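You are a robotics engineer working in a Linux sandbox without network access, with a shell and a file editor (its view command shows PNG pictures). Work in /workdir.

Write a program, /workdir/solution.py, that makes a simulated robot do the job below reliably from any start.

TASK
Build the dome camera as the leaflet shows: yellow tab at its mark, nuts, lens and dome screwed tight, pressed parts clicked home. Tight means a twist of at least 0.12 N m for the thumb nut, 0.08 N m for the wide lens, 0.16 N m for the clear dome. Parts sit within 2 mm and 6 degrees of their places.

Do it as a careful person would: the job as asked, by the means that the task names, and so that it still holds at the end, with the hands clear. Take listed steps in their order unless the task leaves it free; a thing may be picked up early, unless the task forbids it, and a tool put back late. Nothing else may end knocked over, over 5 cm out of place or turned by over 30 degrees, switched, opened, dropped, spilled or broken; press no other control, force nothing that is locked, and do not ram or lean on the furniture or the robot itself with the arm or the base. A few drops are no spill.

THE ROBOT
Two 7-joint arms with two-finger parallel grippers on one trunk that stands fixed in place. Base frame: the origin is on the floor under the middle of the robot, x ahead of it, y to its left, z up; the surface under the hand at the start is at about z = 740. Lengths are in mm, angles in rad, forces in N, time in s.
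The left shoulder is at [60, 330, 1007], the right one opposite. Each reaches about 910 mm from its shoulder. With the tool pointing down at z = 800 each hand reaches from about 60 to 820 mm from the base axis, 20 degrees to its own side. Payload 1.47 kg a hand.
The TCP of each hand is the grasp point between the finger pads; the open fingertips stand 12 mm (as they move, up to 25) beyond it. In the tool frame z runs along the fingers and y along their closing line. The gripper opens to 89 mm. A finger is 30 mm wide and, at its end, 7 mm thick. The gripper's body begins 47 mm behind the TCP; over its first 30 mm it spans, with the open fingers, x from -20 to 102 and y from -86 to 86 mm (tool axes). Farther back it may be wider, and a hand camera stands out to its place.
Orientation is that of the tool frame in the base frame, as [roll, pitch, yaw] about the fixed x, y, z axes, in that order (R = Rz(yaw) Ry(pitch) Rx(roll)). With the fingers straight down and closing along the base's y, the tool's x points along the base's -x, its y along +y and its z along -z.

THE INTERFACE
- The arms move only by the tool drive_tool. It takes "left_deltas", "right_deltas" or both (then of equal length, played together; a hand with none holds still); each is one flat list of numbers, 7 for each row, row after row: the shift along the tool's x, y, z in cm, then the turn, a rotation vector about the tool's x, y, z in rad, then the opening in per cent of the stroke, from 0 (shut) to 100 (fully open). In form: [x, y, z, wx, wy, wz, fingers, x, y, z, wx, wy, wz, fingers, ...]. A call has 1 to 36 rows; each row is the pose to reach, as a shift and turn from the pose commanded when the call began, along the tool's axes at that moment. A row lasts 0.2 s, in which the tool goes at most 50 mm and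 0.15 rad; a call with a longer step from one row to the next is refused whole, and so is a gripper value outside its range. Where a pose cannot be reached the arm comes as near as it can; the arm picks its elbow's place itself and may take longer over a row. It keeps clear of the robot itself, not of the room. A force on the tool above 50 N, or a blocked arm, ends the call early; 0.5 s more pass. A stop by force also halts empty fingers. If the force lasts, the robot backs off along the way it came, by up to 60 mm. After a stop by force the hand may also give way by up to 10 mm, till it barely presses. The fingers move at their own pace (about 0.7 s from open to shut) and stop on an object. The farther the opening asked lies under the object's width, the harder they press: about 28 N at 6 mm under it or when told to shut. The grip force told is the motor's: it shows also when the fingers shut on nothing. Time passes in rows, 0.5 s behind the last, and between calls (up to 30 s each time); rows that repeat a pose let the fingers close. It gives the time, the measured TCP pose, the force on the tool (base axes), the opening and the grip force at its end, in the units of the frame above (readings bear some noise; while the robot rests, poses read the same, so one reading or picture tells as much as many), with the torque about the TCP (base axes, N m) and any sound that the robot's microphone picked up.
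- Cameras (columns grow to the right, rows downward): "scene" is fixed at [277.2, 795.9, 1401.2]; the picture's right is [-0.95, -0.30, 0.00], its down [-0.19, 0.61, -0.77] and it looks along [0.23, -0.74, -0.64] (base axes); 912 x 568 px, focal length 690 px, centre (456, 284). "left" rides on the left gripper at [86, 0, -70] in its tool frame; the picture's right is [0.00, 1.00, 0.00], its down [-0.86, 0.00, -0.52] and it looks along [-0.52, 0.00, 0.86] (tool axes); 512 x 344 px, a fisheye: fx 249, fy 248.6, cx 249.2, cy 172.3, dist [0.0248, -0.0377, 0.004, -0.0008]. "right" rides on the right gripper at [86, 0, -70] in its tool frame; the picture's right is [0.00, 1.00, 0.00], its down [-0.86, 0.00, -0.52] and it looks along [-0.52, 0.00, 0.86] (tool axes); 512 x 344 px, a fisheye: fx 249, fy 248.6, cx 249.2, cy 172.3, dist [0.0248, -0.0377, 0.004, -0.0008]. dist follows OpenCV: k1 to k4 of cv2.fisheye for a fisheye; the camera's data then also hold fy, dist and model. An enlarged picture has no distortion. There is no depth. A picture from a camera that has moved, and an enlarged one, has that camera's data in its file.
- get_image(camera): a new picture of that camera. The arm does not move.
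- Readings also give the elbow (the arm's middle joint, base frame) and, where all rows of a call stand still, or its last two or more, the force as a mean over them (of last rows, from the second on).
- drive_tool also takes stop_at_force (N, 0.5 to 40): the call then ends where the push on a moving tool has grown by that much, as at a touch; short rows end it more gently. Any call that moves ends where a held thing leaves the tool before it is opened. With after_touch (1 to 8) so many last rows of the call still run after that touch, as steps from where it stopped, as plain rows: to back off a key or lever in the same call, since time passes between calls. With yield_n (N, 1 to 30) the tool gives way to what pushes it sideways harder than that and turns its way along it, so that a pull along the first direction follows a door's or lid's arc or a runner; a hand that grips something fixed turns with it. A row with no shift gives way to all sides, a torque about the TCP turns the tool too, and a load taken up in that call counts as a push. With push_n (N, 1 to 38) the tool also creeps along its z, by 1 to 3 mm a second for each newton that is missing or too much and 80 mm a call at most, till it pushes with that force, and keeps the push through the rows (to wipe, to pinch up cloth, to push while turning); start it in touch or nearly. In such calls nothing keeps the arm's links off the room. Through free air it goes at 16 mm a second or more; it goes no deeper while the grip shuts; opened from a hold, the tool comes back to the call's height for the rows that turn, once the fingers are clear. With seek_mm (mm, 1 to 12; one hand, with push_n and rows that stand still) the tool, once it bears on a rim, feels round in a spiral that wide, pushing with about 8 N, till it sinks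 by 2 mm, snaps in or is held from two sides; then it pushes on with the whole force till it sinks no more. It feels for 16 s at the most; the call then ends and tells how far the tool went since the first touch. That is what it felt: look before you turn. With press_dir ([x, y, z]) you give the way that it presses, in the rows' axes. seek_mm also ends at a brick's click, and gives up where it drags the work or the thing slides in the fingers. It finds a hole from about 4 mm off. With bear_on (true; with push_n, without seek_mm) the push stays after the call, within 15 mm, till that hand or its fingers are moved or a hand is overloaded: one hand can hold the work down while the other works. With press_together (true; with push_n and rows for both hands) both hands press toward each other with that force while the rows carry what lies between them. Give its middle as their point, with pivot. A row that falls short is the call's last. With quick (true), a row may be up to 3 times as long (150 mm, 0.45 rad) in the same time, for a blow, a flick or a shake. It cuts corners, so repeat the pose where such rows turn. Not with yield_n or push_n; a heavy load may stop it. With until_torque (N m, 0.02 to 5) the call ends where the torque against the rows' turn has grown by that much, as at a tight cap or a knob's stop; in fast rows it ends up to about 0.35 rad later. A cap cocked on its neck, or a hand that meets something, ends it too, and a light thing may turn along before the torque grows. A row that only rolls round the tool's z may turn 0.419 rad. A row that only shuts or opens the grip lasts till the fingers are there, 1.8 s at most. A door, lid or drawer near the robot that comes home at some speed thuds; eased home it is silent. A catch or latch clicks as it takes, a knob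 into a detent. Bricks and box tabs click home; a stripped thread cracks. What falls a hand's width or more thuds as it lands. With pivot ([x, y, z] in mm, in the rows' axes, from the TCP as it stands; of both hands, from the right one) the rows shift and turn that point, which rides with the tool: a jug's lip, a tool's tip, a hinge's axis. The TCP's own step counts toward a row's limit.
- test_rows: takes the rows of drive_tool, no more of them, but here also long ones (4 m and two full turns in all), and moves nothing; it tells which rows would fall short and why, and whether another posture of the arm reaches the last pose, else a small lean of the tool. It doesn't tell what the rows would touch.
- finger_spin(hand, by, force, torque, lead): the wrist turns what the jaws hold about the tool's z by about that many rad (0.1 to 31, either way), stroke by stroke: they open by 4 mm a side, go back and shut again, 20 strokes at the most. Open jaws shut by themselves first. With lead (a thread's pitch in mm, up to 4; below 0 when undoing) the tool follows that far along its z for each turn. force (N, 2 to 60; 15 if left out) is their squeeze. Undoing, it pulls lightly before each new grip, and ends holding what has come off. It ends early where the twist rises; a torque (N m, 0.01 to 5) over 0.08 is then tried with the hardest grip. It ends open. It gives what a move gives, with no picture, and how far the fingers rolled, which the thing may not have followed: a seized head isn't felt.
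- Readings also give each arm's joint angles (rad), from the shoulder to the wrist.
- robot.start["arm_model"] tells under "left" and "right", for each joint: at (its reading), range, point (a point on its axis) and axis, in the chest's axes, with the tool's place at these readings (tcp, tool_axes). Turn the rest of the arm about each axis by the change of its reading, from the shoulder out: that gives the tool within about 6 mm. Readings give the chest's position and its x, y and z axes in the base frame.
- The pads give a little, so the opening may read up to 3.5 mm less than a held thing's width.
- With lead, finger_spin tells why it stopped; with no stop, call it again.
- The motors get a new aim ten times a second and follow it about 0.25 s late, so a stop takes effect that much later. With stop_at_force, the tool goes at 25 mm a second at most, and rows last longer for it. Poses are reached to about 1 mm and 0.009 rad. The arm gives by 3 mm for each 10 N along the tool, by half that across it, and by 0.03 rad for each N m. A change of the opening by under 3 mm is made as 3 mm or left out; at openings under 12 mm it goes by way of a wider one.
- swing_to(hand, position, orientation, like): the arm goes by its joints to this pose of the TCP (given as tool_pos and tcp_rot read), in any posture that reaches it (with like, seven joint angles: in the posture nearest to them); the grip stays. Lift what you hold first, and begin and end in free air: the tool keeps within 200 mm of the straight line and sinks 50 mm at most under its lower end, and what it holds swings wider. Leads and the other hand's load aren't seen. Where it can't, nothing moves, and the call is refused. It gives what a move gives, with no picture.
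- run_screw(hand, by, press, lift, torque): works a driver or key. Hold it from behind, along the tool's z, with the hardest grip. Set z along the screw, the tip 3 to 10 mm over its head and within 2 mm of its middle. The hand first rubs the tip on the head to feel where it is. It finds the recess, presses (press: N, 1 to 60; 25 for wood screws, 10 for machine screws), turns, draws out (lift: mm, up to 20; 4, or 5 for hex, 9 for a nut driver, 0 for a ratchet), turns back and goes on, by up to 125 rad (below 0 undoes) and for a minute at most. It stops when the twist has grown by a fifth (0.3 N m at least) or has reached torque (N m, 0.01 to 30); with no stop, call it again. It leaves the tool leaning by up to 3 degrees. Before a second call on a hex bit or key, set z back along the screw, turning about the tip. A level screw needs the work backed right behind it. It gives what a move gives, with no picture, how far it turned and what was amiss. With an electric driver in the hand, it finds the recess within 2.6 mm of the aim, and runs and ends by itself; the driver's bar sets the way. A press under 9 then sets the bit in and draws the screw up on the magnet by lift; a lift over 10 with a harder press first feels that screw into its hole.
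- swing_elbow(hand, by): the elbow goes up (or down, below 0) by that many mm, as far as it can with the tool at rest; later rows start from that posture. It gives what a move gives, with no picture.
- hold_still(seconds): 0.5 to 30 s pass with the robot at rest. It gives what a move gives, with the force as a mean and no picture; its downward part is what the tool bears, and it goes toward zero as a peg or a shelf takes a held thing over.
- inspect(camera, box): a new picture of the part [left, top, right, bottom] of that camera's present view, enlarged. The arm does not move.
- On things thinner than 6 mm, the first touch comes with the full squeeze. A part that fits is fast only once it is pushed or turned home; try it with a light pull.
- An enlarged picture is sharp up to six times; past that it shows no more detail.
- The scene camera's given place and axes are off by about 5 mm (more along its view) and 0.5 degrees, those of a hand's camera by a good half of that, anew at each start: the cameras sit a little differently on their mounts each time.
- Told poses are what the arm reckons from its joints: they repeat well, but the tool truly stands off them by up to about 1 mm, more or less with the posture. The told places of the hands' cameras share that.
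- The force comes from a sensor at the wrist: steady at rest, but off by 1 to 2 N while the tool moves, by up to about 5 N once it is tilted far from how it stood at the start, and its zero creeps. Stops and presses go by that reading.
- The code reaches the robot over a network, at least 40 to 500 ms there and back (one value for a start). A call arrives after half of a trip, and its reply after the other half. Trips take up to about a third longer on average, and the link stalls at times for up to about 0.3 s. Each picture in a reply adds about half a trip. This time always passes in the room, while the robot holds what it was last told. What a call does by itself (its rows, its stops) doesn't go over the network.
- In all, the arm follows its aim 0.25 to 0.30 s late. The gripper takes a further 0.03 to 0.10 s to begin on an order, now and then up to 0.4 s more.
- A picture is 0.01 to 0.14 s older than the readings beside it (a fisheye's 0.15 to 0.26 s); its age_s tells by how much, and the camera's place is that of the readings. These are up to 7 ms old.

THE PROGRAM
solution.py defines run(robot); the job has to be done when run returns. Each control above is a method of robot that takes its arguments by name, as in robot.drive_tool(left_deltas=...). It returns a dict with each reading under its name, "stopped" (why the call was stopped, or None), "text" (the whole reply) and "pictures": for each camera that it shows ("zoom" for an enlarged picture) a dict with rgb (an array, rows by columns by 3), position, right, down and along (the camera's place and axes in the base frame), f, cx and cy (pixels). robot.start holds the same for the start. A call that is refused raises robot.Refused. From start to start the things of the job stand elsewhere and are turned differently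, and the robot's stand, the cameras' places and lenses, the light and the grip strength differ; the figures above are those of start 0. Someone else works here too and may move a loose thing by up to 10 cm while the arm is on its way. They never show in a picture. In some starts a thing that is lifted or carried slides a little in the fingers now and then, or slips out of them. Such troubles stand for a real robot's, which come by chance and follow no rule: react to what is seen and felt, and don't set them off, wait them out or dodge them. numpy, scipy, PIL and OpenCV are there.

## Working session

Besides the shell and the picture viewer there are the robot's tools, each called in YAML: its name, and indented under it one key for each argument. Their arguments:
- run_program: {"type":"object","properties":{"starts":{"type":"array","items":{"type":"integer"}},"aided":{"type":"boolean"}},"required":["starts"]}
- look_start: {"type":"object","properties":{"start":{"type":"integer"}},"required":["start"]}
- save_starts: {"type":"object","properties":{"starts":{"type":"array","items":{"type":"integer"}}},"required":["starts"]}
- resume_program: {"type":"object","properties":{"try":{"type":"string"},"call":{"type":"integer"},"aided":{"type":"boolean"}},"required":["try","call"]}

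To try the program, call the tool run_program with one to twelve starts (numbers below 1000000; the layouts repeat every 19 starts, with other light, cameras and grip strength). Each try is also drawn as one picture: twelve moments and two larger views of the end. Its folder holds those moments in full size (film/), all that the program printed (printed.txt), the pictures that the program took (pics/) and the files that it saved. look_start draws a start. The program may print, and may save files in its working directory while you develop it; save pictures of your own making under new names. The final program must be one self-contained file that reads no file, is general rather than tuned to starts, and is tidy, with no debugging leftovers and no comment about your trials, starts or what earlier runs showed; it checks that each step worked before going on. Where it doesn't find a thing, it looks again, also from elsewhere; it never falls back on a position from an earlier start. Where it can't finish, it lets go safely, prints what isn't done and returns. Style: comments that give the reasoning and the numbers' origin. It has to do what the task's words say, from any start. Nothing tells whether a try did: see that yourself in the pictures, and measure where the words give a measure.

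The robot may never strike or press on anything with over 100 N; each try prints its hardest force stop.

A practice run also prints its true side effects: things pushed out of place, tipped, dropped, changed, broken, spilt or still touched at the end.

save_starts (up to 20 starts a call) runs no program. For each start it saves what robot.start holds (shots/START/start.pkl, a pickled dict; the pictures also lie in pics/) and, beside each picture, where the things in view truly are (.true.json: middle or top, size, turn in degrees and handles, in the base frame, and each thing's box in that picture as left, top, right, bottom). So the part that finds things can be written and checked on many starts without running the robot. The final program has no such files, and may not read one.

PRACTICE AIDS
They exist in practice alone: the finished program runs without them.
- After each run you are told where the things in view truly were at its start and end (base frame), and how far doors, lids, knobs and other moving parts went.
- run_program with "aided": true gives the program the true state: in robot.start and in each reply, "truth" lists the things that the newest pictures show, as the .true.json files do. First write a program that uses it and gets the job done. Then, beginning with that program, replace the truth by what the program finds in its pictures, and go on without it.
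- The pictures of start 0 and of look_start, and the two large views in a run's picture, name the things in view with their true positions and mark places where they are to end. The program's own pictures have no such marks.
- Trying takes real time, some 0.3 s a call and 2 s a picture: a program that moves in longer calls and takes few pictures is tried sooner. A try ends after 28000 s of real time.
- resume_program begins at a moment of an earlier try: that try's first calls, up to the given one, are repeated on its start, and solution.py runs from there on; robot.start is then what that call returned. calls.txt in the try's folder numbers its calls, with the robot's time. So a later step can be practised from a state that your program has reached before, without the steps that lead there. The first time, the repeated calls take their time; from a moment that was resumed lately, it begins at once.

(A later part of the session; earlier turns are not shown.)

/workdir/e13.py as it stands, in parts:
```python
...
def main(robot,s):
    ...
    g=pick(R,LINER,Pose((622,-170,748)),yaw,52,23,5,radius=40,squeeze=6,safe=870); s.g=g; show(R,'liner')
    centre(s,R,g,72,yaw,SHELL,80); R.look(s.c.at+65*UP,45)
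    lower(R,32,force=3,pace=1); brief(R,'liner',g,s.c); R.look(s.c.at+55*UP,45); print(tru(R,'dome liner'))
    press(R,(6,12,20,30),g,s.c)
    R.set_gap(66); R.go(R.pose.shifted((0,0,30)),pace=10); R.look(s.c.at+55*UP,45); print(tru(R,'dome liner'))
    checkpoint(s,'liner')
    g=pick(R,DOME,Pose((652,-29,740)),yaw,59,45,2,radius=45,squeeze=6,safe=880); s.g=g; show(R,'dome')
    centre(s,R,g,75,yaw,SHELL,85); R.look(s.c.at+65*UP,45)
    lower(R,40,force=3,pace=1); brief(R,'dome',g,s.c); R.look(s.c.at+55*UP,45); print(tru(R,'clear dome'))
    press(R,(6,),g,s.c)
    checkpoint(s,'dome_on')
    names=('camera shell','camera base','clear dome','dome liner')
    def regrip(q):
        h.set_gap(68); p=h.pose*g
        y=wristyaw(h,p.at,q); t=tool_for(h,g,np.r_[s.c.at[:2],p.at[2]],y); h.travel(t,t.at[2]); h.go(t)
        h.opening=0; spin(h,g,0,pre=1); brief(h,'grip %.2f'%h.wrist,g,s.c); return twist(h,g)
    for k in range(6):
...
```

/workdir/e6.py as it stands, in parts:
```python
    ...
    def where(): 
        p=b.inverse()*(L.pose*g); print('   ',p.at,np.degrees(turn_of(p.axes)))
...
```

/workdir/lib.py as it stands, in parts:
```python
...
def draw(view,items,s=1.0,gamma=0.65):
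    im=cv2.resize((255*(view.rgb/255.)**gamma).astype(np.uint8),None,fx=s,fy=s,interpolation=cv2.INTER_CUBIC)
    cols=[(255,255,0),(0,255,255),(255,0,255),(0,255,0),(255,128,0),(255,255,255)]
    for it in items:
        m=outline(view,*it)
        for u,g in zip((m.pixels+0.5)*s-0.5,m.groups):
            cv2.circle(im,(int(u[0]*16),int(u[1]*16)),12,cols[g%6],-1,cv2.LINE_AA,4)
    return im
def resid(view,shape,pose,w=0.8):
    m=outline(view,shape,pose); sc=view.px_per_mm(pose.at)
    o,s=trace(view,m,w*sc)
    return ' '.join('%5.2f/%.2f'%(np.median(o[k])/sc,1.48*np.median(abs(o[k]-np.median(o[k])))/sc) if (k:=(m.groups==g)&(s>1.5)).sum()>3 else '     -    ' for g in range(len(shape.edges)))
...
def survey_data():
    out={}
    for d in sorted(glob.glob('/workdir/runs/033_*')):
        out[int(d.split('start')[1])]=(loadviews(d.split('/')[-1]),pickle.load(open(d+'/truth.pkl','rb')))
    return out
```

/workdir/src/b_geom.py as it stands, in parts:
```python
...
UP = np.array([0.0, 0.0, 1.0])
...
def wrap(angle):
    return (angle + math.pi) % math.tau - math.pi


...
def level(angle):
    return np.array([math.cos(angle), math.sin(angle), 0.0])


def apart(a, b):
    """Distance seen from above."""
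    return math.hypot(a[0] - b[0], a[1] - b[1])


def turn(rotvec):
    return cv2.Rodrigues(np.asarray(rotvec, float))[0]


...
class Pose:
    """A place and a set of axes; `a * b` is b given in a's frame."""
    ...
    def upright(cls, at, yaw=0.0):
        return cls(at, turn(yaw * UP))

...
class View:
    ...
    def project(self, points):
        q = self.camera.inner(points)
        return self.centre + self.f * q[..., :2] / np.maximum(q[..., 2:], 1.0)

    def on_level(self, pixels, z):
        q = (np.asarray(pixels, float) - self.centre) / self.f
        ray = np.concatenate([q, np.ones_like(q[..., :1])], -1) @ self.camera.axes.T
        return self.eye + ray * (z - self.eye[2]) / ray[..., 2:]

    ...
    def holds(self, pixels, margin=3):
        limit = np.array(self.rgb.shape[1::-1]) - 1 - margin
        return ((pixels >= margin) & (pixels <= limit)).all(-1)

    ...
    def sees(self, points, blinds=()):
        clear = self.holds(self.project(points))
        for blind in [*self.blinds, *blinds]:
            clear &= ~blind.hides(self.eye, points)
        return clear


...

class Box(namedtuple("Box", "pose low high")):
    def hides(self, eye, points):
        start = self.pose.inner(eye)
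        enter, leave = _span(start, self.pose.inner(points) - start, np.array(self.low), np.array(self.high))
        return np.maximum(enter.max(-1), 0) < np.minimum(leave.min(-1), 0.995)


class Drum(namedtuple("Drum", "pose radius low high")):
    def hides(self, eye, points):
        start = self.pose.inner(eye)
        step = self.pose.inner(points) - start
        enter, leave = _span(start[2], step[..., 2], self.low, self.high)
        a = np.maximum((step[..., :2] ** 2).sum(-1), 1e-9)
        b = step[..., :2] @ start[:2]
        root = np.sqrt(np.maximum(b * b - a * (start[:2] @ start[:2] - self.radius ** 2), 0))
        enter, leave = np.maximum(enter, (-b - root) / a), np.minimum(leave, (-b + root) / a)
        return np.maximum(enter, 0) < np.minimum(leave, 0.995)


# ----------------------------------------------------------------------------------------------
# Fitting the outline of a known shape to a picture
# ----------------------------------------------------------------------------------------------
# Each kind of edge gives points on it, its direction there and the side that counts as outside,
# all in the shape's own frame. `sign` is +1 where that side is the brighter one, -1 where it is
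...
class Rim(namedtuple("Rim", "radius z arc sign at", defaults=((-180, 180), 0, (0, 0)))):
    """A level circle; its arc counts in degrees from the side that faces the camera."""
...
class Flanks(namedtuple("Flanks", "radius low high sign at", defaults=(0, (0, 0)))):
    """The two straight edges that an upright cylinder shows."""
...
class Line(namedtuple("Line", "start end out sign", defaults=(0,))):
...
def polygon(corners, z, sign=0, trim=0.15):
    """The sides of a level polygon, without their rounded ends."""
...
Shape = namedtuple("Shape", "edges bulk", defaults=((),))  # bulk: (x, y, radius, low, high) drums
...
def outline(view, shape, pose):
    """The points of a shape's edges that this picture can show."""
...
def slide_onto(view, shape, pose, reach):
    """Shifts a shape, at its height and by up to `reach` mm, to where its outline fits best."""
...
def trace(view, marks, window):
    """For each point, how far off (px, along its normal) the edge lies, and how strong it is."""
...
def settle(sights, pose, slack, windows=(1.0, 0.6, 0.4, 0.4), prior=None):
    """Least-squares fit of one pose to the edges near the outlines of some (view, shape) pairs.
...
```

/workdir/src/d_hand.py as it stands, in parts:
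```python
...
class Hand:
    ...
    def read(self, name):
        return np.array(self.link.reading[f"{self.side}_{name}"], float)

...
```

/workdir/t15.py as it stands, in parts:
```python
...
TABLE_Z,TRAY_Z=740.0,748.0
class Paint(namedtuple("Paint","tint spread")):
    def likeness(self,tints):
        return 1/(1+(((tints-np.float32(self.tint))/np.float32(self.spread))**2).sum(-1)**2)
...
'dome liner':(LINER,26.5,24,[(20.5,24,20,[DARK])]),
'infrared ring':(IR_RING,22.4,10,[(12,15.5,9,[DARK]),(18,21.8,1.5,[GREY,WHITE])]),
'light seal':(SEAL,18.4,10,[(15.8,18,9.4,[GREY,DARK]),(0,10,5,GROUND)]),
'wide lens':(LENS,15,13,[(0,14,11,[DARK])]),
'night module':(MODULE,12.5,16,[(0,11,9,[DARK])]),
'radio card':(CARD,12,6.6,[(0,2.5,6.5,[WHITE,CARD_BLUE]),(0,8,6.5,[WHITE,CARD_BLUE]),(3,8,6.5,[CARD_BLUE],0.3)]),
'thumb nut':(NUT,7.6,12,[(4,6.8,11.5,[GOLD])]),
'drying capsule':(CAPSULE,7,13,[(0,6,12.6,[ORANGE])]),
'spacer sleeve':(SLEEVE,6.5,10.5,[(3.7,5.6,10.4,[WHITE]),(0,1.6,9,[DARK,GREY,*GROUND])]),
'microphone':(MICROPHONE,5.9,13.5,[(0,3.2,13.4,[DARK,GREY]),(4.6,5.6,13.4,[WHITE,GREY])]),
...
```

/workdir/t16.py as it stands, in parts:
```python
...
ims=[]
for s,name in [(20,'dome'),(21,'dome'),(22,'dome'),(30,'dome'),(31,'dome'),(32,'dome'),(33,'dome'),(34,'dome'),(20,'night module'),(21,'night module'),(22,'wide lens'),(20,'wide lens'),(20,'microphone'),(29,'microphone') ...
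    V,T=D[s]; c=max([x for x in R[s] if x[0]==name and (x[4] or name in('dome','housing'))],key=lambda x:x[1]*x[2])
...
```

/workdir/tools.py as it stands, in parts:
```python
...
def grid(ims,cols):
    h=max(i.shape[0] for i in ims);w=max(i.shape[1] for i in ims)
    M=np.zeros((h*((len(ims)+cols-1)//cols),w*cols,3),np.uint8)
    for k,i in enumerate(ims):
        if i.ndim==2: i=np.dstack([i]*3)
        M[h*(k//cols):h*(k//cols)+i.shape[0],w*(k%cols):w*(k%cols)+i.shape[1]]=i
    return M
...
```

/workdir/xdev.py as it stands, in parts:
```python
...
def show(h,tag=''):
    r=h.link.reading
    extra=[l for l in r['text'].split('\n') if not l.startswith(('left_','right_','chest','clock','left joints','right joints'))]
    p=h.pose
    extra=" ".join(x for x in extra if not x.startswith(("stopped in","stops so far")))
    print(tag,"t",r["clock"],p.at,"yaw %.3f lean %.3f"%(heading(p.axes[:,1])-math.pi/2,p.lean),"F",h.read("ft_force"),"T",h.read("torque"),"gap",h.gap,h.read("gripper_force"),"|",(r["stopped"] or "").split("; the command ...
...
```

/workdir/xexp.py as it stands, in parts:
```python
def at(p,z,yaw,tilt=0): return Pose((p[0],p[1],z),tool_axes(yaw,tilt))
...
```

View /workdir/tmp/m.png

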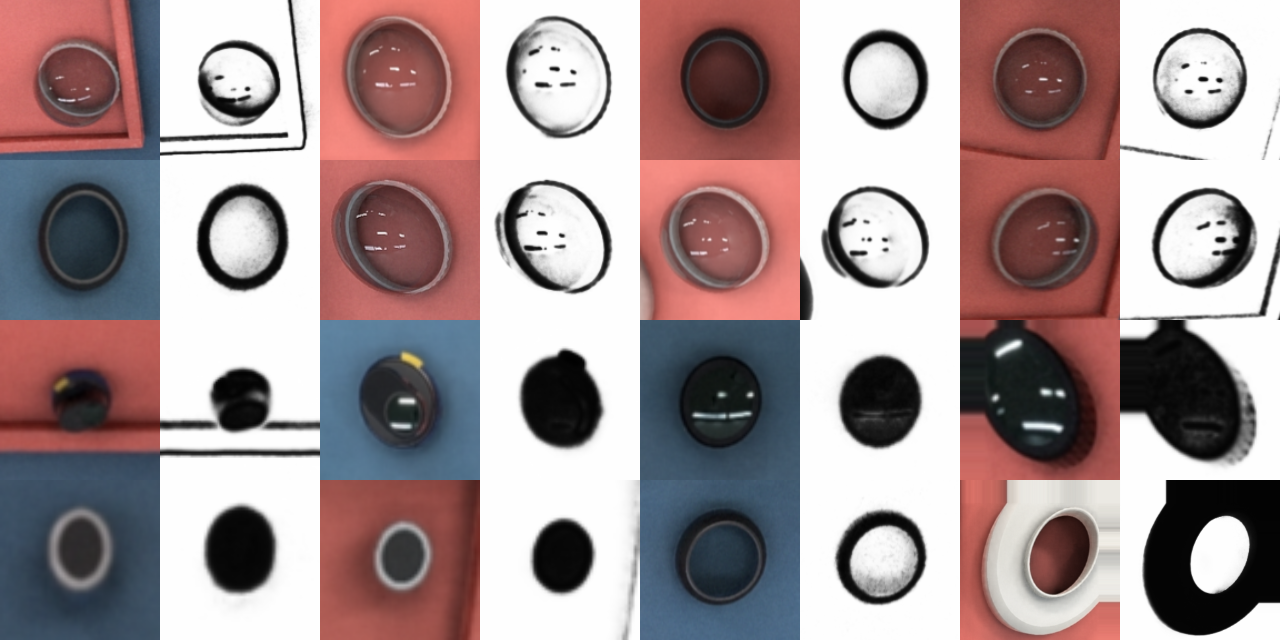

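```bash
cd /workdir; cat > src/c_shapes.py <<'EOF'
# ----------------------------------------------------------------------------------------------
# The kit. Sizes in mm, measured in enlarged pictures of the parts; z counts from a part's foot.
# ----------------------------------------------------------------------------------------------
class Paint(namedtuple("Paint", "tint spread")):
    """A colour as the logarithms of red over green, of blue over green and of the brightness."""

    def likeness(self, tints):
        return 1 / (1 + (((tints - np.float32(self.tint)) / np.float32(self.spread)) ** 2).sum(-1) ** 2)


# Read from pictures of the bench. The table's and the trays' paints take in their shadows too.
RED = Paint((0.59, -0.06, 4.92), (0.22, 0.2, 1.2))
BLUE = Paint((-0.28, 0.2, 4.68), (0.14, 0.13, 0.9))
WHITE = Paint((-0.02, 0.02, 5.25), (0.16, 0.16, 0.45))
CREAM = Paint((0.02, -0.08, 5.35), (0.16, 0.12, 0.35))
GREY = Paint((0.0, 0.04, 4.7), (0.22, 0.14, 0.45))
SLATE = Paint((-0.01, 0.03, 4.3), (0.2, 0.14, 0.35))
BLACK = Paint((-0.02, 0.03, 3.95), (0.3, 0.16, 0.55))
CLEAR = Paint((0.08, 0.02, 4.95), (0.25, 0.13, 0.4))
GOLD = Paint((0.21, -0.8, 4.9), (0.2, 0.42, 0.7))
ORANGE = Paint((0.57, -0.5, 4.85), (0.25, 0.25, 0.6))
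GREEN = Paint((-0.26, -0.16, 4.5), (0.24, 0.2, 0.8))
ROYAL = Paint((-0.32, 0.48, 4.8), (0.25, 0.2, 0.6))
GROUND = (RED, BLUE)


def rectangle(x, y, half_x, half_y):
    return [(x - half_x, y - half_y), (x + half_x, y - half_y), (x + half_x, y + half_y), (x - half_x, y + half_y)]


def circle(x, y, z, radius, count=16):
    return np.array([(x, y, z) + radius * level(a) for a in np.arange(count) * math.tau / count])


def patch(x, y, z, half_x, half_y):
    return np.array([(x + half_x * u, y + half_y * v, z) for u in (-1, -0.5, 0, 0.5, 1) for v in (-1, 0, 1)])


class Kind:
    """A kind of part, with what tells it from the others.

    body: (radius, top) drums that take in the whole part.
    zones: (inner radius, outer radius, z, paints) of rings on its upper side.
    marks: (points, paint) of patches that show which way it is turned.
    """

    def __init__(self, name, shape, body, zones, marks=(), count=1):
        self.name, self.shape, self.body, self.zones, self.marks, self.count = name, shape, body, zones, marks, count
        self.radius, self.height = np.max(body, 0)

    def drums(self, pose, margin=0.0):
        return [Drum(pose, radius + margin, -margin, top + margin) for radius, top in self.body]


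NEAR, FAR = (-80, 80), (110, 250)
STUDS = [(0.0, 37.5), (-29.55, -23.1), (29.55, -23.1)]
STUD_TOP = 24.5
WHITE_SOCKET, ORANGE_SOCKET, SLOT = (-31.2, 16.9), (31.2, 16.9), (0, -35.3)

BASE = Kind(
    "base",
    Shape([Rim(55.46, 3.3, NEAR, -1), Rim(51.8, 9.85, (130, 230), -1), Rim(50.22, 9.7, (125, 235), 1),
           *polygon([(0, -46.3), (-6.1, -35.8), (6.1, -35.8)], 3.5),
           *[Rim(1.57, STUD_TOP, at=s) for s in STUDS], *[Flanks(2.4, 16, 23, at=s) for s in STUDS]]),
    [(56, 4), (52, 10), (40, 25)], [(0, 30, 3.5, [WHITE]), (30, 55, 3.5, [WHITE, GREY])],
    [(circle(0, -39.3, 3.5, 2), ORANGE)])
SLEEVE = Kind(
    "spacer sleeve", Shape([Rim(6.41, 10.35), Rim(2.84, 9.7, FAR, 1), Rim(6.58, -0.1, (-60, 60))]),
    [(6.5, 10.5)], [(3.8, 5.4, 10.4, [CREAM]), (0, 1.6, 9, [GREY, SLATE, BLACK, *GROUND])], count=3)
BOARD = Kind(
    "board",
    Shape([Rim(47.37, 1.72), *[Rim(3.07, 1.93, at=s) for s in STUDS], Rim(15.85, 29.57, FAR), Rim(13.17, 25.8, FAR, -1),
           Rim(8.35, 6.97, FAR, -1, WHITE_SOCKET), Rim(9.17, 6.95, FAR, 0, ORANGE_SOCKET)], [(0, 0, 16.5, 1.6, 25)]),
    [(47.5, 2), (45, 7), (16, 30)], [(24, 45, 1.7, [GREEN]), (0, 11, 26, [WHITE])],
    [(circle(*ORANGE_SOCKET, 7, 8.4), ORANGE), (circle(*WHITE_SOCKET, 7, 7.4), WHITE)])
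NUT = Kind(
    "thumb nut", Shape([Rim(2.9, 11.2, sign=1), Rim(7.5, 10.85, FAR), Rim(7.8, 3.0, (-60, 60))]),
    [(7.6, 12)], [(4, 6.8, 11.5, [GOLD])], count=3)
CARD = Kind(
    "radio card",
    Shape([*polygon(rectangle(0, -2.04, 7.87, 2.91), 6.6, -1), *polygon(rectangle(0, -0.1, 10.85, 6.78), 6.1),
           *polygon(rectangle(0, 0, 10.85, 6.97), 0.3)], [(-4, 0, 6.6, 0, 6), (4, 0, 6.6, 0, 6)]),
    [(12.9, 6.6)], [(0, 8, 6.5, [WHITE, ROYAL])],
    [(patch(0, -2, 6.6, 6, 1.5), WHITE), (patch(0, 4, 6.3, 8, 1.2), ROYAL)])
CAPSULE = Kind(
    "drying capsule",
    Shape([Rim(6.82, 12.6, FAR), Rim(6.83, 12.45, NEAR, -1), Rim(7.2, 0.25, (-60, 60)), Flanks(6.9, 3, 11)]),
    [(7, 13)], [(0, 6, 12.6, [ORANGE])])
MICROPHONE = Kind(
    "microphone", Shape([Rim(4.53, 13.43, sign=1), Rim(5.39, 13.26, FAR), Rim(5.94, 0.26, (-60, 60))]),
    [(5.9, 13.5)], [(0, 2.2, 13.4, [SLATE]), (2.2, 3.4, 13.4, [SLATE]), (4.6, 5.6, 13.4, [WHITE, GREY])])
MODULE = Kind(
    "night module",
    Shape([Rim(12.55, 0, (-50, 50)), Rim(12.47, 7.96, NEAR, 1), Rim(5.36, 19.93, at=(0, 5)),
           *[Line((7 * s, -3, 18.8), (7 * s, 3, 18.8), (s, 0, 0)) for s in (-1, 1)],
           *polygon([(-11.0, -0.4), (-13.3, -0.4), (-11.4, -6.9), (-9.6, -5.8)], 7.5, -1)],
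          [(0, -3, 7, 9, 18.5), (0, 3, 7, 9, 18.5)]),
    [(12.5, 8), (10, 20)], [(0, 10, 9, [BLACK, SLATE])],
    [(np.array([11.9 * level(a) + 7.5 * UP for a in np.radians([187, 191, 196, 201, 205])]), GOLD)])
IR_RING = Kind(
    "infrared ring",
    Shape([Rim(22.36, 1.38, (-110, 110)), Rim(16.53, 0.95, NEAR, 1), Rim(16.94, 7.92, NEAR), Rim(11.4, 14.77, NEAR),
           Rim(12.72, 13.73, FAR)], [(0, 0, 13, 0, 13)]),
    [(22.4, 3), (17, 8), (13, 15)], [(12, 15.5, 9, [BLACK, SLATE]), (18, 21.8, 1.5, [GREY, WHITE])])
LENS = Kind(
    "wide lens",
    Shape([Rim(14.8, 11.1, FAR, 1), Rim(14.98, -0.2, (-60, 60), 1), Rim(11.39, 12.45), Flanks(14.92, 1, 10, 1)]),
    [(15, 13)], [(0, 11, 11, [BLACK]), (11, 14, 11, [BLACK])])
SEAL = Kind(
    "light seal", Shape([Rim(18.31, 9.34), Rim(15.46, 9.17), Rim(18.4, -0.25, NEAR, 1)]),
    [(18.4, 10)], [(15.8, 18, 9.4, [GREY, SLATE]), (0, 10, 5, GROUND)])
HOUSING = Kind(
    "housing", Shape([Rim(55.54, 0, (-35, 35)), Rim(55.52, 25.48, (-120, 120)), Rim(25.13, 39.97, (-60, 60), 1)]),
    [(55.5, 26), (42, 31), (27.2, 41)], [(31, 53, 28, [WHITE]), (0, 15, 41, [BLACK, *GROUND])])
LINER = Kind(
    "dome liner", Shape([Rim(19.49, 22.36), Rim(26.22, 0.5, (-50, 50), 1), Rim(20.96, 23.0, (140, 220), 1)]),
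    [(26.5, 14), (23, 24)], [(21, 24.5, 18, [BLACK, SLATE]), (0, 8, 12, [BLACK, *GROUND])])
DOME = Kind(
    "clear dome", Shape([Rim(29.59, 0, NEAR), Rim(27.38, 9.08), Rim(29.34, 9.0, FAR)]),
    [(29.6, 9), (27.5, 32), (20, 46)], [(27.6, 29.2, 8, [CLEAR]), (10, 22, 9, GROUND)])
KINDS = [BASE, SLEEVE, BOARD, NUT, CARD, CAPSULE, MICROPHONE, MODULE, IR_RING, LENS, SEAL, HOUSING, LINER, DOME]

EOF
cat > src/e_find.py <<'EOF'
# ----------------------------------------------------------------------------------------------
# Finding the trays, the leaflet and the parts
# ----------------------------------------------------------------------------------------------
TABLE, TRAY_FLOOR, TRAY_RIM, TRAY_WALL = 740.0, 748.0, 757.0, 10.0
LEAFLET_LEAN = math.radians(27)
Thing = namedtuple("Thing", "kind pose score")


def tints_of(rgb):
    """A picture's colours as paints. The table and the trays show the local light, which is taken out."""
    logs = np.log(cv2.GaussianBlur(rgb, (0, 0), 0.7).astype(np.float32) + 12)
    tints = np.stack([logs[..., 0] - logs[..., 1], logs[..., 2] - logs[..., 1], logs.mean(-1)], -1)
    small = tints[::4, ::4]
    red = (small[..., 0] > 0.35) & (abs(small[..., 1]) < 0.25)
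    blue = (small[..., 0] < -0.12) & (small[..., 1] > 0.08)
    weight = (red | blue).astype(np.float32)[..., None]
    light = (small - np.where(red[..., None], RED.tint, BLUE.tint)).astype(np.float32) * weight
    light = cv2.GaussianBlur(light, (0, 0), 12) / (cv2.GaussianBlur(weight, (0, 0), 12)[..., None] + 1e-3)
    return tints - cv2.resize(light, tints.shape[1::-1])


def plane(x_range, y_range, z, pace=1.0):
    x, y = np.meshgrid(np.arange(*x_range, pace), np.arange(*y_range, pace), indexing="ij")
    return np.stack([x, y, np.full_like(x, z)], -1)


def ring_kernel(inner, outer):
    half = math.ceil(outer)
    radius = np.hypot(*np.mgrid[-half:half + 1, -half:half + 1])
    kernel = np.clip(np.minimum(radius - inner if inner else 1, outer - radius) + 0.5, 0, 1)
    return (kernel / kernel.sum()).astype(np.float32)


class Palette:
    """Tells how much places in a picture look like given paints."""

    def __init__(self, view):
        self.view, self.tints, self.maps = view, tints_of(view.rgb), {}

    def likeness(self, points, paints):
        for paint in paints:
            if paint not in self.maps:
                self.maps[paint] = paint.likeness(self.tints)
        pixels = np.atleast_2d(self.view.project(points))
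        pixels = pixels.reshape(len(pixels), -1, 2).astype(np.float32)
        found = [cv2.remap(self.maps[paint], pixels, None, cv2.INTER_LINEAR) for paint in paints]
        return np.max(found, 0).reshape(np.shape(points)[:-1])

    def turned(self, kind, pose):
        """The part turned to where its marks show best, and how well they do."""
        poses = [Pose.upright(pose.at, yaw) for yaw in np.radians(np.arange(0, 360, 2))]
        merit = np.mean([self.likeness(np.array([p.outer(points) for p in poses]), [paint]).mean(1)
                         for points, paint in kind.marks], 0)
        best = np.argmax(np.roll(merit, 2) + merit + np.roll(merit, -2))
        return poses[best], merit[best]

    def clear_around(self, kind, pose):
        """The share of bare ground in a band just outside the part's outline."""
        span = kind.radius + kind.height + 5
        cells = plane((-span, span), (-span, span), 0, span / 30).reshape(-1, 3) + pose.at
        inner, outer = (np.any([d.hides(self.view.eye, cells) for d in kind.drums(pose, m)], 0) for m in (1.2, 3.5))
        band = cells[outer & ~inner & self.view.sees(cells)]
        return self.likeness(band, GROUND).mean() if len(band) else 0.0

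    def spots(self, kinds):
        """Places, between the table's and a tray's height, where a kind's rings of colour show."""
        middle = self.view.on_level(np.array(self.view.rgb.shape[1::-1]) / 2, TABLE)
        cells = plane((-200, 200), (-200, 200), (TABLE + TRAY_FLOOR) / 2) + (*middle[:2], 0)
        seen = self.view.sees(cells).astype(np.float32)

        def share(inner, outer, z, paints):
            kernel = ring_kernel(inner, outer)
            shown = seen * self.view.holds(self.view.project(cells + z * UP))
            found, whole = (cv2.filter2D(a, -1, kernel, borderType=cv2.BORDER_CONSTANT)
                            for a in (shown * self.likeness(cells + z * UP, paints), shown))
            return np.maximum(found, 0) / np.maximum(whole, 0.8)

        for kind in kinds:
            # Seen at a slant, the part's flank reaches out by up to a third of its height.
            edge = kind.radius + 0.3 * kind.height + 1
            colours = np.prod([share(*zone) for zone in kind.zones], 0) ** (1 / len(kind.zones))
            score = colours * share(edge, edge + 3, kind.height / 2, GROUND)
            for _ in range(kind.count + 3):
                row, column = np.unravel_index(score.argmax(), score.shape)
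                if score[row, column] < 0.3:
                    break
                yield kind, cells[row, column], colours[row, column]
                cv2.circle(score, (int(column), int(row)), int(1.8 * kind.radius), 0, -1)

    def things(self, kinds, floor):
        """Candidates for these kinds, scored by their colours, their size and their outline."""
        view = self.view
        for kind, spot, score in self.spots(kinds):
            top = kind.zones[0][2] * UP
            pose = Pose(view.on_level(view.project(spot + top), floor(spot) + top[2]) - top)
            if kind.marks:
                pose, merit = self.turned(kind, pose)
                score *= min(1.0, 0.4 + merit)
            pose = slide_onto(view, kind.shape, pose, 2.5)
            fit = settle([(view, kind.shape)], pose, (3, 3, 0.3, 1e-3, 1e-3, 0.1 if kind.marks else 1e-3), (1.5, 0.8))
            yield Thing(kind, fit.pose, score * self.clear_around(kind, fit.pose) * math.sqrt(fit.support))


def choose(candidates, counts, least=0.3):
    """The best candidates that do not overlap, up to so many of each kind."""
    chosen = []
    for thing in sorted(candidates, key=lambda t: -t.score):
        if (thing.score > least and sum(t.kind is thing.kind for t in chosen) < counts.get(thing.kind, 0)
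                and all(apart(t.pose.at, thing.pose.at) > t.kind.radius + thing.kind.radius - 6 for t in chosen)):
            chosen.append(thing)
    return chosen


def in_any_view(palettes, cells, paints):
    """Which cells some picture shows in these paints, and which ones are in a picture at all."""
    found, seen = np.zeros((2, *cells.shape[:2]), bool)
    for palette in palettes:
        shown = palette.view.holds(palette.view.project(cells))
        shown[shown] = palette.view.sees(cells[shown])
        found |= shown & (palette.likeness(cells, paints) > 0.5)
        seen |= shown
    return found, seen


def regions(mask, cells, least_area, width):
    """The points of each large patch in a mask, once all that is narrower than `width` cells is gone."""
    mask = cv2.morphologyEx(mask.astype(np.uint8), cv2.MORPH_OPEN, np.ones((width, width), np.uint8))
    count, labels = cv2.connectedComponents(mask)
    area = np.linalg.norm(cells[1, 0] - cells[0, 0]) ** 2
    return [cells[labels == i] for i in range(1, count) if (labels == i).sum() * area > least_area]


def find_trays(palettes):
    """At its rim's height a tray is red in some picture, and no picture shows the table through it."""
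    cells = plane((150, 950), (-750, 750), TRAY_RIM, 1.5)
    mask = in_any_view(palettes, cells, [RED])[0] & ~in_any_view(palettes, cells, [BLUE])[0]
    trays = []
    for points in regions(mask, cells, 150 ** 2, 3):
        middle, size, angle = cv2.minAreaRect(points[:, :2].astype(np.float32))
        half = np.array(size) / 2
        trays.append(Box(Pose.upright((*middle, 0), math.radians(angle)), (*-half, TABLE), (*half, TRAY_RIM)))
    return trays


def tray_walls(tray):
    for axis in (0, 1):
        for end in (tray.low[axis], tray.high[axis] - TRAY_WALL):
            low, high = list(tray.low), list(tray.high)
            low[axis], high[axis] = end, end + TRAY_WALL
            yield Box(tray.pose, low, high)


def find_leaflet(palettes):
    """The leaflet, as a slab that leans back from the straight front edge of a wide patch of paper."""
    cells = plane((550, 950), (-600, 600), TABLE, 2.0)
    ground, seen = in_any_view(palettes, cells, GROUND)
    for points in regions(seen & ~ground, cells, 250 * 20, 8):
        ys = np.unique(points[:, 1])
        front = np.array([(points[points[:, 1] == y, 0].min(), y) for y in ys], np.float32)
        lines = [np.polyfit(front[[i, i + 60], 1], front[[i, i + 60], 0], 1) for i in range(0, len(front) - 60, 5)]
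        runs = [front[np.abs(np.polyval(line, ys) - front[:, 0]) < 4] for line in lines]
        edge = max(runs, key=len, default=[])
        if len(edge) > 100:
            slope, x = np.polyfit(edge[:, 1], edge[:, 0], 1)
            foot = Pose.upright((x, 0, TABLE), -math.atan(slope)) * Pose((0, 0, 0), turn((0, LEAFLET_LEAN, 0)))
            return [Box(foot, (0, edge[0, 1] - 15, 0), (150, edge[-1, 1] + 15, 320))]
    return []


def find_table(palettes):
    cells = plane((150, 950), (-750, 750), TABLE, 5.0)
    patches = regions(in_any_view(palettes, cells, GROUND)[0], cells, 150 ** 2, 5)
    return cv2.convexHull(np.concatenate(patches)[:, :2].astype(np.float32)) if patches else None

EOF
python3 - <<'EOF'
import re
p='/workdir/src/b_geom.py'; s=open(p).read()
s=s.replace('''        return np.maximum(enter.max(-1), 0) < np.minimum(leave.min(-1), 0.995)
''','''        return np.maximum(enter.max(-1), 0) < np.minimum(leave.min(-1), 0.995)

    def distance(self, points):
        """How far points are from the box; below zero inside it."""
        q = self.pose.inner(points)
        return _outside(np.maximum(self.low - q, q - self.high))
''')
s=s.replace('''        return np.maximum(enter, 0) < np.minimum(leave, 0.995)
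''','''        return np.maximum(enter, 0) < np.minimum(leave, 0.995)

    def distance(self, points):
        q = self.pose.inner(points)
        return _outside(np.stack([np.hypot(q[..., 0], q[..., 1]) - self.radius,
                                  np.maximum(self.low - q[..., 2], q[..., 2] - self.high)], -1))
''')
s=s.replace('''class Box(namedtuple''','''def _outside(excess):
    return np.linalg.norm(np.maximum(excess, 0), axis=-1) + np.minimum(excess.max(-1), 0)


class Box(namedtuple''')
open(p,'w').write(s)
EOF
cat > t17.py <<'EOF'
from lib import *
import time,sys
D=survey_data(); R={}
NAME={'camera base':'base','round board':'board'}
for s,(V,T) in D.items():
    t0=time.time(); P=[Palette(v) for v in V]
    trays=find_trays(P); leaf=find_leaflet(P); tab=find_table(P); t1=time.time()
    def floor(p): return TRAY_FLOOR if any(t.distance(np.r_[p[:2],750])<-5 for t in trays) else TABLE
    C=[t for p in P for t in p.things(KINDS,floor)]
    ch=choose(C,{k:k.count for k in KINDS})
    err=[]
    for t in T:
        n=NAME.get(t['name'],t['name']); c=[x for x in ch if x.kind.name==n]
        b=min(c,key=lambda x:apart(x.pose.at,t['centre'])) if c else None
        e=apart(b.pose.at,t['centre']) if b else 999
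        ey=abs(math.degrees(wrap(b.pose.yaw-math.radians(t['yaw'])))) if b and b.kind.marks else 0
        if e>2.5 or ey>6 or abs(b.pose.at[2]-t['foot_top_z'][0])>2: err.append((n,round(e,1),round(ey)))
    print(s,len(C),len(ch),'%.1f %.1fs'%(t1-t0,time.time()-t1),[np.array(t.high[:2])*2 for t in trays],[(l.pose.at[0].round(),round(math.degrees(l.pose.yaw)),l.low[1],l.high[1]) for l in leaf],tab[:,0,0].min(),err)
    R[s]=(C,ch)
for k in KINDS:
    good=sorted(round(float(x.score),2) for C,ch in R.values() for x in ch if x.kind is k)
    bad=[];riv=[]
    for s,(C,ch) in R.items():
        for x in C:
            if x.kind is k and not any(y.kind is k and apart(x.pose.at,y.pose.at)<k.radius for y in ch):
                o=[y for y in ch if apart(x.pose.at,y.pose.at)<k.radius+y.kind.radius-6]
                bad.append((round(float(x.score),2),s,o[0].kind.name[-6:]+' %.2f'%o[0].score if o else x.pose.at[:2].round().tolist()))
    print('%-15s'%k.name,good[:3],np.median(good),sorted(bad,key=lambda b:-b[0])[:3])
EOF
python3 t17.py
```

```text
20 301 17 2.7 18.4s [array([292.5, 301.5]), array([302.42, 292.86])] [(np.float64(809.0), -4, np.float32(-199.0), np.float32(253.0))] 380.0 [('night module', 999, 0)]
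21 293 18 4.3 20.2s [array([292.58, 302.92]), array([291. , 301.5])] [(np.float64(640.0), 1, np.float32(-273.0), np.float32(177.0))] 230.0 []
22 283 18 2.7 19.2s [array([289.5, 301.5]), array([288.61, 303.09])] [(np.float64(819.0), -5, np.float32(-231.0), np.float32(221.0))] 380.0 []
29 284 18 3.3 23.3s [array([292.22, 303.37]), array([291.76, 299.21])] [(np.float64(724.0), 4, np.float32(-191.0), np.float32(257.0))] 280.0 []
30 293 18 3.8 21.7s [array([295.42, 303.72]), array([292.5, 303. ])] [(np.float64(706.0), 0, np.float32(-77.0), np.float32(373.0))] 280.0 []
31 278 18 3.1 21.8s [array([297.33, 292.64]), array([297.89, 292.92])] [] 425.0 [('spacer sleeve', 3.4, 0), ('board', 5.0, 0), ('drying capsule', 2.8, 0), ('thumb nut', 2.7, 0), ('microphone', 3.3, 0), ('night module', 2.6, 4)]
32 275 18 3.5 24.4s [array([292.36, 303.94]), array([298.56, 291.48])] [(np.float64(726.0), 13, np.float32(-187.0), np.float32(251.0))] 280.0 []
33 296 18 3.2 19.2s [array([308.37, 292.99]), array([293.14, 300.32])] [(np.float64(762.0), 11, np.float32(-319.0), np.float32(121.0))] 330.0 [('spacer sleeve', 3.3, 0)]
34 291 18 3.3 23.0s [array([289.5, 301.5]), array([299.45, 288.5 ])] [(np.float64(734.0), -6, np.float32(-215.0), np.float32(235.0))] 280.0 []
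35 264 17 3.1 22.9s [array([294. , 301.5]), array([291.45, 297.17])] [(np.float64(812.0), 8, np.float32(-155.0), np.float32(287.0))] 380.0 [('night module', 999, 0)]
36 281 18 3.0 25.9s [array([303.74, 292.28]), array([289.5, 298.5])] [(np.float64(725.0), 4, np.float32(-153.0), np.float32(297.0))] 280.0 [('spacer sleeve', 2.7, 0), ('thumb nut', 2.8, 0)]
37 313 18 3.9 27.1s [array([301.59, 290.54]), array([300.55, 292.88])] [(np.float64(747.0), -4, np.float32(-179.0), np.float32(271.0))] 330.0 []
base            [0.87, 0.91, 0.92] 0.945 [(0.09, 29, 'ousing 0.37'), (0.09, 37, [759.0, -136.0]), (0.08, 21, 'ousing 0.43')]
spacer sleeve   [0.46, 0.51, 0.51] 0.625 [(0.45, 29, 'ophone 0.72'), (0.42, 21, 'ophone 0.77'), (0.38, 20, 'ophone 0.72')]
board           [0.33, 0.47, 0.51] 0.56 [(0.09, 37, 'base 0.95'), (0.07, 22, 'base 0.91'), (0.06, 20, 'base 0.93')]
thumb nut       [0.71, 0.76, 0.78] 0.885 []
radio card      [0.68, 0.69, 0.7] 0.74 [(0.43, 29, 'sleeve 0.67'), (0.42, 22, 'sleeve 0.78'), (0.41, 33, 'sleeve 0.62')]
drying capsule  [0.77, 0.81, 0.84] 0.91 []
microphone      [0.62, 0.64, 0.66] 0.72 [(0.41, 32, [497.0, -34.0]), (0.35, 36, [649.0, 159.0]), (0.34, 31, [454.0, -8.0])]
night module    [0.37, 0.39, 0.42] 0.495 [(0.24, 20, [717.0, 152.0]), (0.24, 35, [714.0, 110.0]), (0.18, 32, 'e lens 0.71')]
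infrared ring   [0.62, 0.66, 0.67] 0.7 [(0.34, 22, 't seal 0.83'), (0.33, 22, 't seal 0.83'), (0.33, 35, 't seal 0.83')]
wide lens       [0.61, 0.62, 0.62] 0.655 [(0.4, 21, 'module 0.64'), (0.37, 21, 'module 0.64'), (0.37, 21, 'module 0.64')]
light seal      [0.73, 0.81, 0.83] 0.89 [(0.33, 31, 'r dome 0.57'), (0.31, 20, 'd ring 0.62'), (0.29, 32, 'ophone 0.80')]
housing         [0.31, 0.31, 0.35] 0.45499999999999996 [(0.31, 33, 'base 0.92'), (0.23, 33, 'base 0.92'), (0.23, 34, 'base 0.87')]
dome liner      [0.57, 0.63, 0.64] 0.66 [(0.36, 30, 't seal 0.81'), (0.34, 34, 't seal 0.90'), (0.33, 30, 'd ring 0.78')]
clear dome      [0.57, 0.61, 0.63] 0.675 [(0.26, 20, 'base 0.93'), (0.26, 20, [632.0, -168.0]), (0.26, 35, 'base 0.96')]
```

```bash
cd /workdir; cat > t18.py <<'EOF'
from lib import *
D=survey_data()
ims=[]
for s,kind in [(20,HOUSING),(21,HOUSING),(22,HOUSING),(29,HOUSING),(20,MODULE),(35,MODULE),(29,MODULE),(30,MODULE)]:
    V,T=D[s]; P=[Palette(v) for v in V]; trays=find_trays(P)
    def floor(p): return TRAY_FLOOR if any(t.distance(np.r_[p[:2],750])<-5 for t in trays) else TABLE
    C=sorted([(t,p) for p in P for t in p.things([kind],floor)],key=lambda x:-x[0].score)
    if kind is MODULE:
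        c=[t for t in T if t['name']=='night module'][0]; C=[x for x in C if apart(x[0].pose.at,c['centre'])<8]
    t,p=C[0]; v=p.view; u=v.project(t.pose.at+kind.height/2*UP); n=int(kind.radius*1.7+12); k=320/(2*n)
    im=draw(v,[(kind.shape,t.pose)],s=k); ims.append(cv2.getRectSubPix(im,(320,320),tuple(u*k)))
    print(s,kind.name,t.score,p.clear_around(kind,t.pose),settle([(v,kind.shape)],t.pose,(1,1,.1,1e-3,1e-3,1e-3),(0.8,)).support,[round(float(p.likeness(t.pose.outer(circle(0,0,z[2],(z[0]+z[1])/2)),z[3]).mean()),2) for z in kind.zones],p.turned(kind,t.pose)[1] if kind.marks else '',resid(v,kind.shape,t.pose,1.5))
    if kind is MODULE: print(cv2.remap(p.tints,v.project(t.pose.outer(circle(0,0,9,8,8)))[None].astype(np.float32),None,1)[0].round(2).tolist())
show(grid(ims,4))
# tray sides
for s in (20,21,22,31,33,35):
    V,T=D[s]; P=[Palette(v) for v in V]
    for t in find_trays(P):
        out=[]
        for L in polygon(rectangle(0,0,*t.high[:2]),TRAY_RIM,trim=0.05):
            o=[]
            for v in V:
                if (t.pose.inner(v.eye)-L.start)@L.out<-10:
                    m=outline(v,Shape([L]),t.pose)
                    if len(m.points)>3:
                        off,st=trace(v,m,8); q=t.pose.inner(v.on_level(m.pixels+off[:,None]*m.normals,TRAY_RIM))
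                        if apart(v.eye,t.pose.outer(q.mean(0)))<200: o.append(np.median(q@L.out))
            out.append(np.round(o,1))
        print(s,out,np.median(out[0])+np.median(out[2]),np.median(out[1])+np.median(out[3]))
EOF
python3 t18.py
```

```text
20 housing 0.8609762 0.99492204 0.9383561643835616 [0.81, 0.98]  -0.02/0.08  0.16/0.16 -0.06/0.09
21 housing 0.43419138 0.95815325 0.5234375 [0.33, 1.0]   0.63/0.89 -0.20/0.43  0.10/0.57
22 housing 0.30822906 0.60899514 0.4178082191780822 [0.67, 0.97]  -0.96/0.78 -0.16/0.86  0.81/0.62
29 housing 0.36714402 0.6150861 0.5342465753424658 [0.74, 0.96]  -0.37/0.53 -0.21/0.95  0.18/0.48
20 night module 0.23670499 0.92065334 0.5321100917431193 [0.53] 0.5304903 -0.01/0.40 -1.04/1.30  0.13/1.30  0.09/0.36  0.36/0.81  0.17/0.16  1.02/0.13  0.30/0.08  0.03/0.11
[[-0.20000000298023224, -0.05000000074505806, 4.050000190734863], [-0.09000000357627869, -0.019999999552965164, 4.110000133514404], [0.5099999904632568, 0.0, 3.8299999237060547], [0.12999999523162842, 0.15000000596046448, 3.450000047683716], [-0.05999999865889549, 0.09000000357627869, 3.5999999046325684], [0.25999999046325684, 0.009999999776482582, 3.430000066757202], [0.10999999940395355, 0.029999999329447746, 4.039999961853027], [-0.05000000074505806, 0.029999999329447746, 4.190000057220459]]
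35 night module 0.23522604 0.88706225 0.5871559633027523 [0.58] 0.7760401  0.17/0.30  0.20/2.55  0.07/0.80 -0.05/0.50      -      0.38/0.06  0.91/0.02  0.34/0.09  0.22/0.03
[[-0.11999999731779099, 0.009999999776482582, 4.079999923706055], [-0.20000000298023224, -0.009999999776482582, 4.079999923706055], [0.3400000035762787, 0.009999999776482582, 3.9200000762939453], [0.1899999976158142, 0.11999999731779099, 3.390000104904175], [0.0, 0.11999999731779099, 3.549999952316284], [0.2199999988079071, 0.07999999821186066, 3.549999952316284], [0.3700000047683716, 0.029999999329447746, 3.9000000953674316], [-0.05000000074505806, 0.05000000074505806, 4.110000133514404]]
29 night module 0.42385468 0.9751255 0.7110091743119266 [0.73] 0.6555973 -0.37/0.54  0.35/1.96  0.13/0.46  0.40/1.12 -0.02/0.21  0.05/0.03  0.27/0.17  0.05/0.16  0.03/0.28
[[0.029999999329447746, 0.05000000074505806, 3.759999990463257], [-0.019999999552965164, 0.03999999910593033, 4.0], [-0.15000000596046448, 0.019999999552965164, 4.71999979019165], [-0.07000000029802322, 0.05000000074505806, 4.300000190734863], [0.05000000074505806, 0.05000000074505806, 4.079999923706055], [0.25, 0.029999999329447746, 4.179999828338623], [0.5199999809265137, 0.009999999776482582, 3.7699999809265137], [0.41999998688697815, 0.05000000074505806, 3.5899999141693115]]
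30 night module 0.4521456 0.96011734 0.6880733944954128 [0.47] 0.77105826 -0.10/0.17 -0.77/0.53  0.09/0.70 -0.30/0.45  0.23/0.69 -0.17/0.35  1.15/0.19  0.06/0.12 -0.28/0.14
[[0.23000000417232513, 0.03999999910593033, 3.880000114440918], [0.07999999821186066, 0.029999999329447746, 4.119999885559082], [-0.05999999865889549, 0.05000000074505806, 4.099999904632568], [0.029999999329447746, 0.029999999329447746, 4.130000114440918], [0.18000000715255737, -0.009999999776482582, 3.9000000953674316], [0.3199999928474426, 0.05000000074505806, 3.740000009536743], [0.3199999928474426, 0.07000000029802322, 3.6500000953674316], [0.33000001311302185, 0.029999999329447746, 3.7200000286102295]]
20 [array([], dtype=float64), array([], dtype=float64), array([], dtype=float64), array([144.9, 144.8])] nan nan
20 [array([146.3, 146. ]), array([], dtype=float64), array([], dtype=float64), array([], dtype=float64)] nan nan
21 [array([151.3, 151. ]), array([144.5, 144.5, 144.3]), array([], dtype=float64), array([], dtype=float64)] nan nan
21 [array([150.6, 151. ]), array([145.9, 146. , 146.1]), array([], dtype=float64), array([], dtype=float64)] nan nan
22 [array([150.9]), array([], dtype=float64), array([], dtype=float64), array([144.4])] nan nan
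22 [array([], dtype=float64), array([], dtype=float64), array([], dtype=float64), array([144.2])] nan nan
31 [array([146.1]), array([], dtype=float64), array([], dtype=float64), array([147.1])] nan nan
31 [array([144.6]), array([], dtype=float64), array([], dtype=float64), array([147.5, 146.6])] nan nan
33 [array([146.1, 145.6]), array([154.2, 153.1]), array([], dtype=float64), array([154.])] nan 307.65
33 [array([150.1, 150.5]), array([], dtype=float64), array([], dtype=float64), array([144.4])] nan nan
35 [array([], dtype=float64), array([], dtype=float64), array([], dtype=float64), array([145.4, 145.2])] nan nan
35 [array([], dtype=float64), array([], dtype=float64), array([147.6]), array([145.6])] nan nan
numpy/_core/fromnumeric.py:3860: RuntimeWarning: Mean of empty slice.
  return _methods._mean(a, axis=axis, dtype=dtype,
numpy/_core/_methods.py:144: RuntimeWarning: invalid value encountered in scalar divide
  ret = ret.dtype.type(ret / rcount)
```

View /workdir/tmp/m.png

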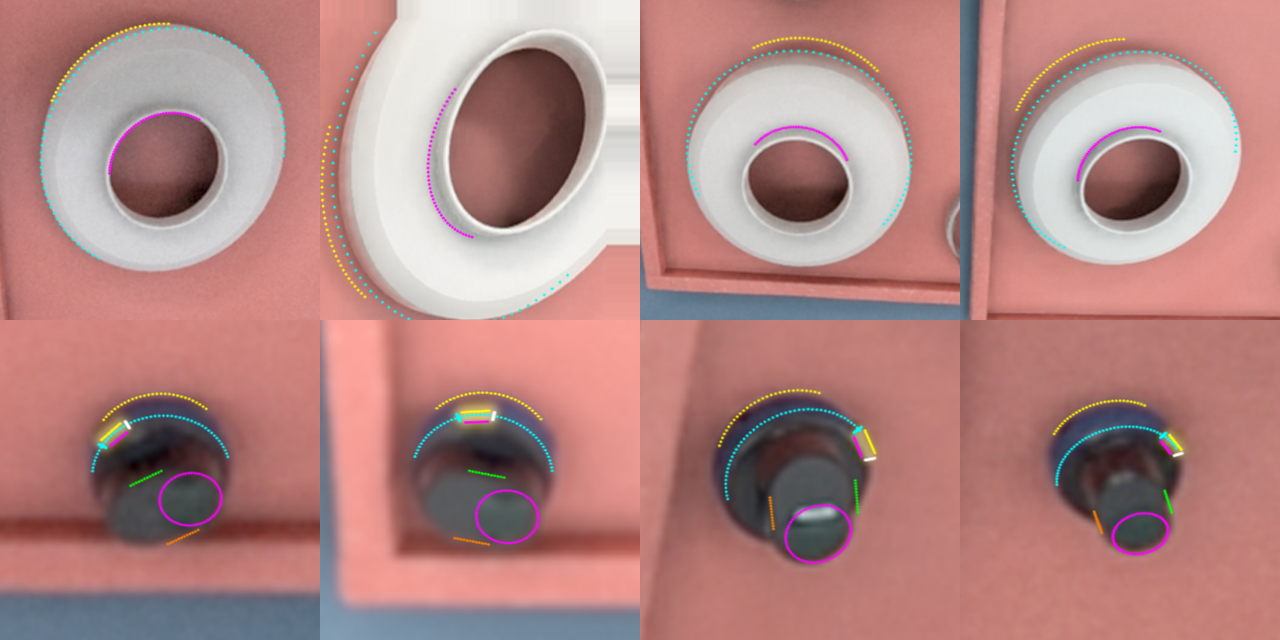

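```bash
cd /workdir; python3 - <<'EOF'
p='/workdir/src/c_shapes.py'; s=open(p).read()
s=s.replace("WHITE = Paint((-0.02, 0.02, 5.25), (0.16, 0.16, 0.45))","WHITE = Paint((-0.02, 0.02, 5.35), (0.16, 0.16, 0.55))")
s=s.replace("BLACK = Paint((-0.02, 0.03, 3.95), (0.3, 0.16, 0.55))","BLACK = Paint((0.05, 0.03, 3.85), (0.4, 0.18, 0.6))")
open(p,'w').write(s)
p='/workdir/src/e_find.py'; s=open(p).read()
s=s.replace("pose = slide_onto(view, kind.shape, pose, 2.5)","pose = slide_onto(view, kind.shape, pose, 1.5 + 0.15 * kind.radius)")
s=s.replace('''    """At its rim's height a tray is red in some picture, and no picture shows the table through it."""
    cells = plane((150, 950), (-750, 750), TRAY_RIM, 1.5)
    mask = in_any_view(palettes, cells, [RED])[0] & ~in_any_view(palettes, cells, [BLUE])[0]
''','''    """A tray is red in some picture, and none shows the table through its rim or its foot."""
    cells = plane((150, 950), (-750, 750), TRAY_RIM, 1.5)
    mask = in_any_view(palettes, cells, [RED])[0]
    for z in (TRAY_RIM, TABLE):
        mask &= ~in_any_view(palettes, cells + (z - TRAY_RIM) * UP, [BLUE])[0]
''')
open(p,'w').write(s)
EOF
python3 t17.py | sed 's/np.float[0-9]*//g'
```

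```text
20 302 18 4.5 24.9s [array([292.5, 300. ]), array([299.5 , 290.93])] [((809.0), -4, (-199.0), (253.0))] 380.0 []
21 301 18 5.0 26.5s [array([292.58, 302.4 ]), array([289.5, 300. ])] [((640.0), 1, (-273.0), (177.0))] 230.0 [('night module', 1.6, 9)]
22 289 18 5.3 24.5s [array([289.5, 300. ]), array([288.61, 299.49])] [((819.0), -5, (-231.0), (221.0))] 380.0 []
29 291 18 5.3 23.7s [array([290.85, 300.45]), array([291.76, 299.21])] [((724.0), 4, (-191.0), (257.0))] 280.0 []
30 298 18 3.8 24.5s [array([292.46, 303.37]), array([291., 300.])] [((706.0), 0, (-77.0), (373.0))] 280.0 []
31 279 18 4.0 24.1s [array([297.38, 290.89]), array([297.45, 293.06])] [] 425.0 [('spacer sleeve', 3.4, 0), ('board', 5.0, 0), ('drying capsule', 2.8, 0), ('thumb nut', 2.7, 0), ('microphone', 3.3, 0), ('night module', 2.6, 4)]
32 278 18 5.2 25.7s [array([292.56, 301.01]), array([298.56, 290.62])] [((726.0), 13, (-187.0), (251.0))] 280.0 []
33 303 18 4.6 24.8s [array([308.37, 291.86]), array([292.92, 300.13])] [((762.0), 11, (-319.0), (121.0))] 330.0 [('spacer sleeve', 3.3, 0)]
34 294 18 3.9 26.9s [array([289.5, 298.5]), array([299.45, 288.5 ])] [((734.0), -6, (-215.0), (235.0))] 280.0 []
35 272 18 4.9 23.1s [array([291. , 298.5]), array([290.62, 297.17])] [((812.0), 8, (-155.0), (287.0))] 380.0 []
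36 284 18 4.2 24.7s [array([302.01, 292.16]), array([289.5, 298.5])] [((725.0), 4, (-153.0), (297.0))] 280.0 [('thumb nut', 2.8, 0)]
37 319 18 5.3 25.0s [array([289.5, 301.5]), array([299.58, 292.88])] [((747.0), -4, (-179.0), (271.0))] 330.0 []
base            [0.85, 0.9, 0.9] 0.9299999999999999 [(0.12, 29, 'ousing 0.80'), (0.1, 21, 'ousing 0.89'), (0.09, 30, [756.0, 330.0])]
spacer sleeve   [0.5, 0.56, 0.56] 0.66 [(0.45, 29, 'ophone 0.71'), (0.42, 21, 'ophone 0.77'), (0.38, 20, 'ophone 0.72')]
board           [0.33, 0.46, 0.5] 0.55 [(0.09, 37, 'base 0.94'), (0.07, 36, 'base 0.94'), (0.06, 20, 'base 0.92')]
thumb nut       [0.71, 0.76, 0.78] 0.885 []
radio card      [0.68, 0.69, 0.71] 0.75 [(0.42, 22, 'sleeve 0.79'), (0.42, 22, 'sleeve 0.79'), (0.42, 29, 'sleeve 0.70')]
drying capsule  [0.77, 0.81, 0.84] 0.91 []
microphone      [0.61, 0.64, 0.65] 0.715 [(0.41, 32, [497.0, -34.0]), (0.35, 36, [649.0, 159.0]), (0.34, 31, [454.0, -8.0])]
night module    [0.32, 0.39, 0.4] 0.5449999999999999 [(0.19, 32, 'e lens 0.72'), (0.17, 29, 'e lens 0.61'), (0.16, 20, 'e lens 0.69')]
infrared ring   [0.63, 0.66, 0.66] 0.69 [(0.34, 22, 't seal 0.83'), (0.33, 22, 't seal 0.83'), (0.33, 35, 't seal 0.83')]
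wide lens       [0.61, 0.64, 0.65] 0.675 [(0.43, 29, 'module 0.50'), (0.41, 21, 'module 0.67'), (0.41, 32, 'module 0.32')]
light seal      [0.73, 0.81, 0.83] 0.89 [(0.31, 20, 'd ring 0.63'), (0.31, 36, 'd ring 0.78'), (0.3, 37, 'd ring 0.69')]
housing         [0.8, 0.82, 0.82] 0.88 [(0.3, 33, 'base 0.90'), (0.24, 20, 'base 0.92'), (0.24, 30, 'ousing 0.82')]
dome liner      [0.63, 0.65, 0.68] 0.705 [(0.38, 34, 't seal 0.90'), (0.37, 30, 't seal 0.81'), (0.35, 37, 't seal 0.84')]
clear dome      [0.57, 0.61, 0.63] 0.675 [(0.26, 20, 'base 0.92'), (0.26, 34, 'base 0.85'), (0.25, 35, 'base 0.95')]
```

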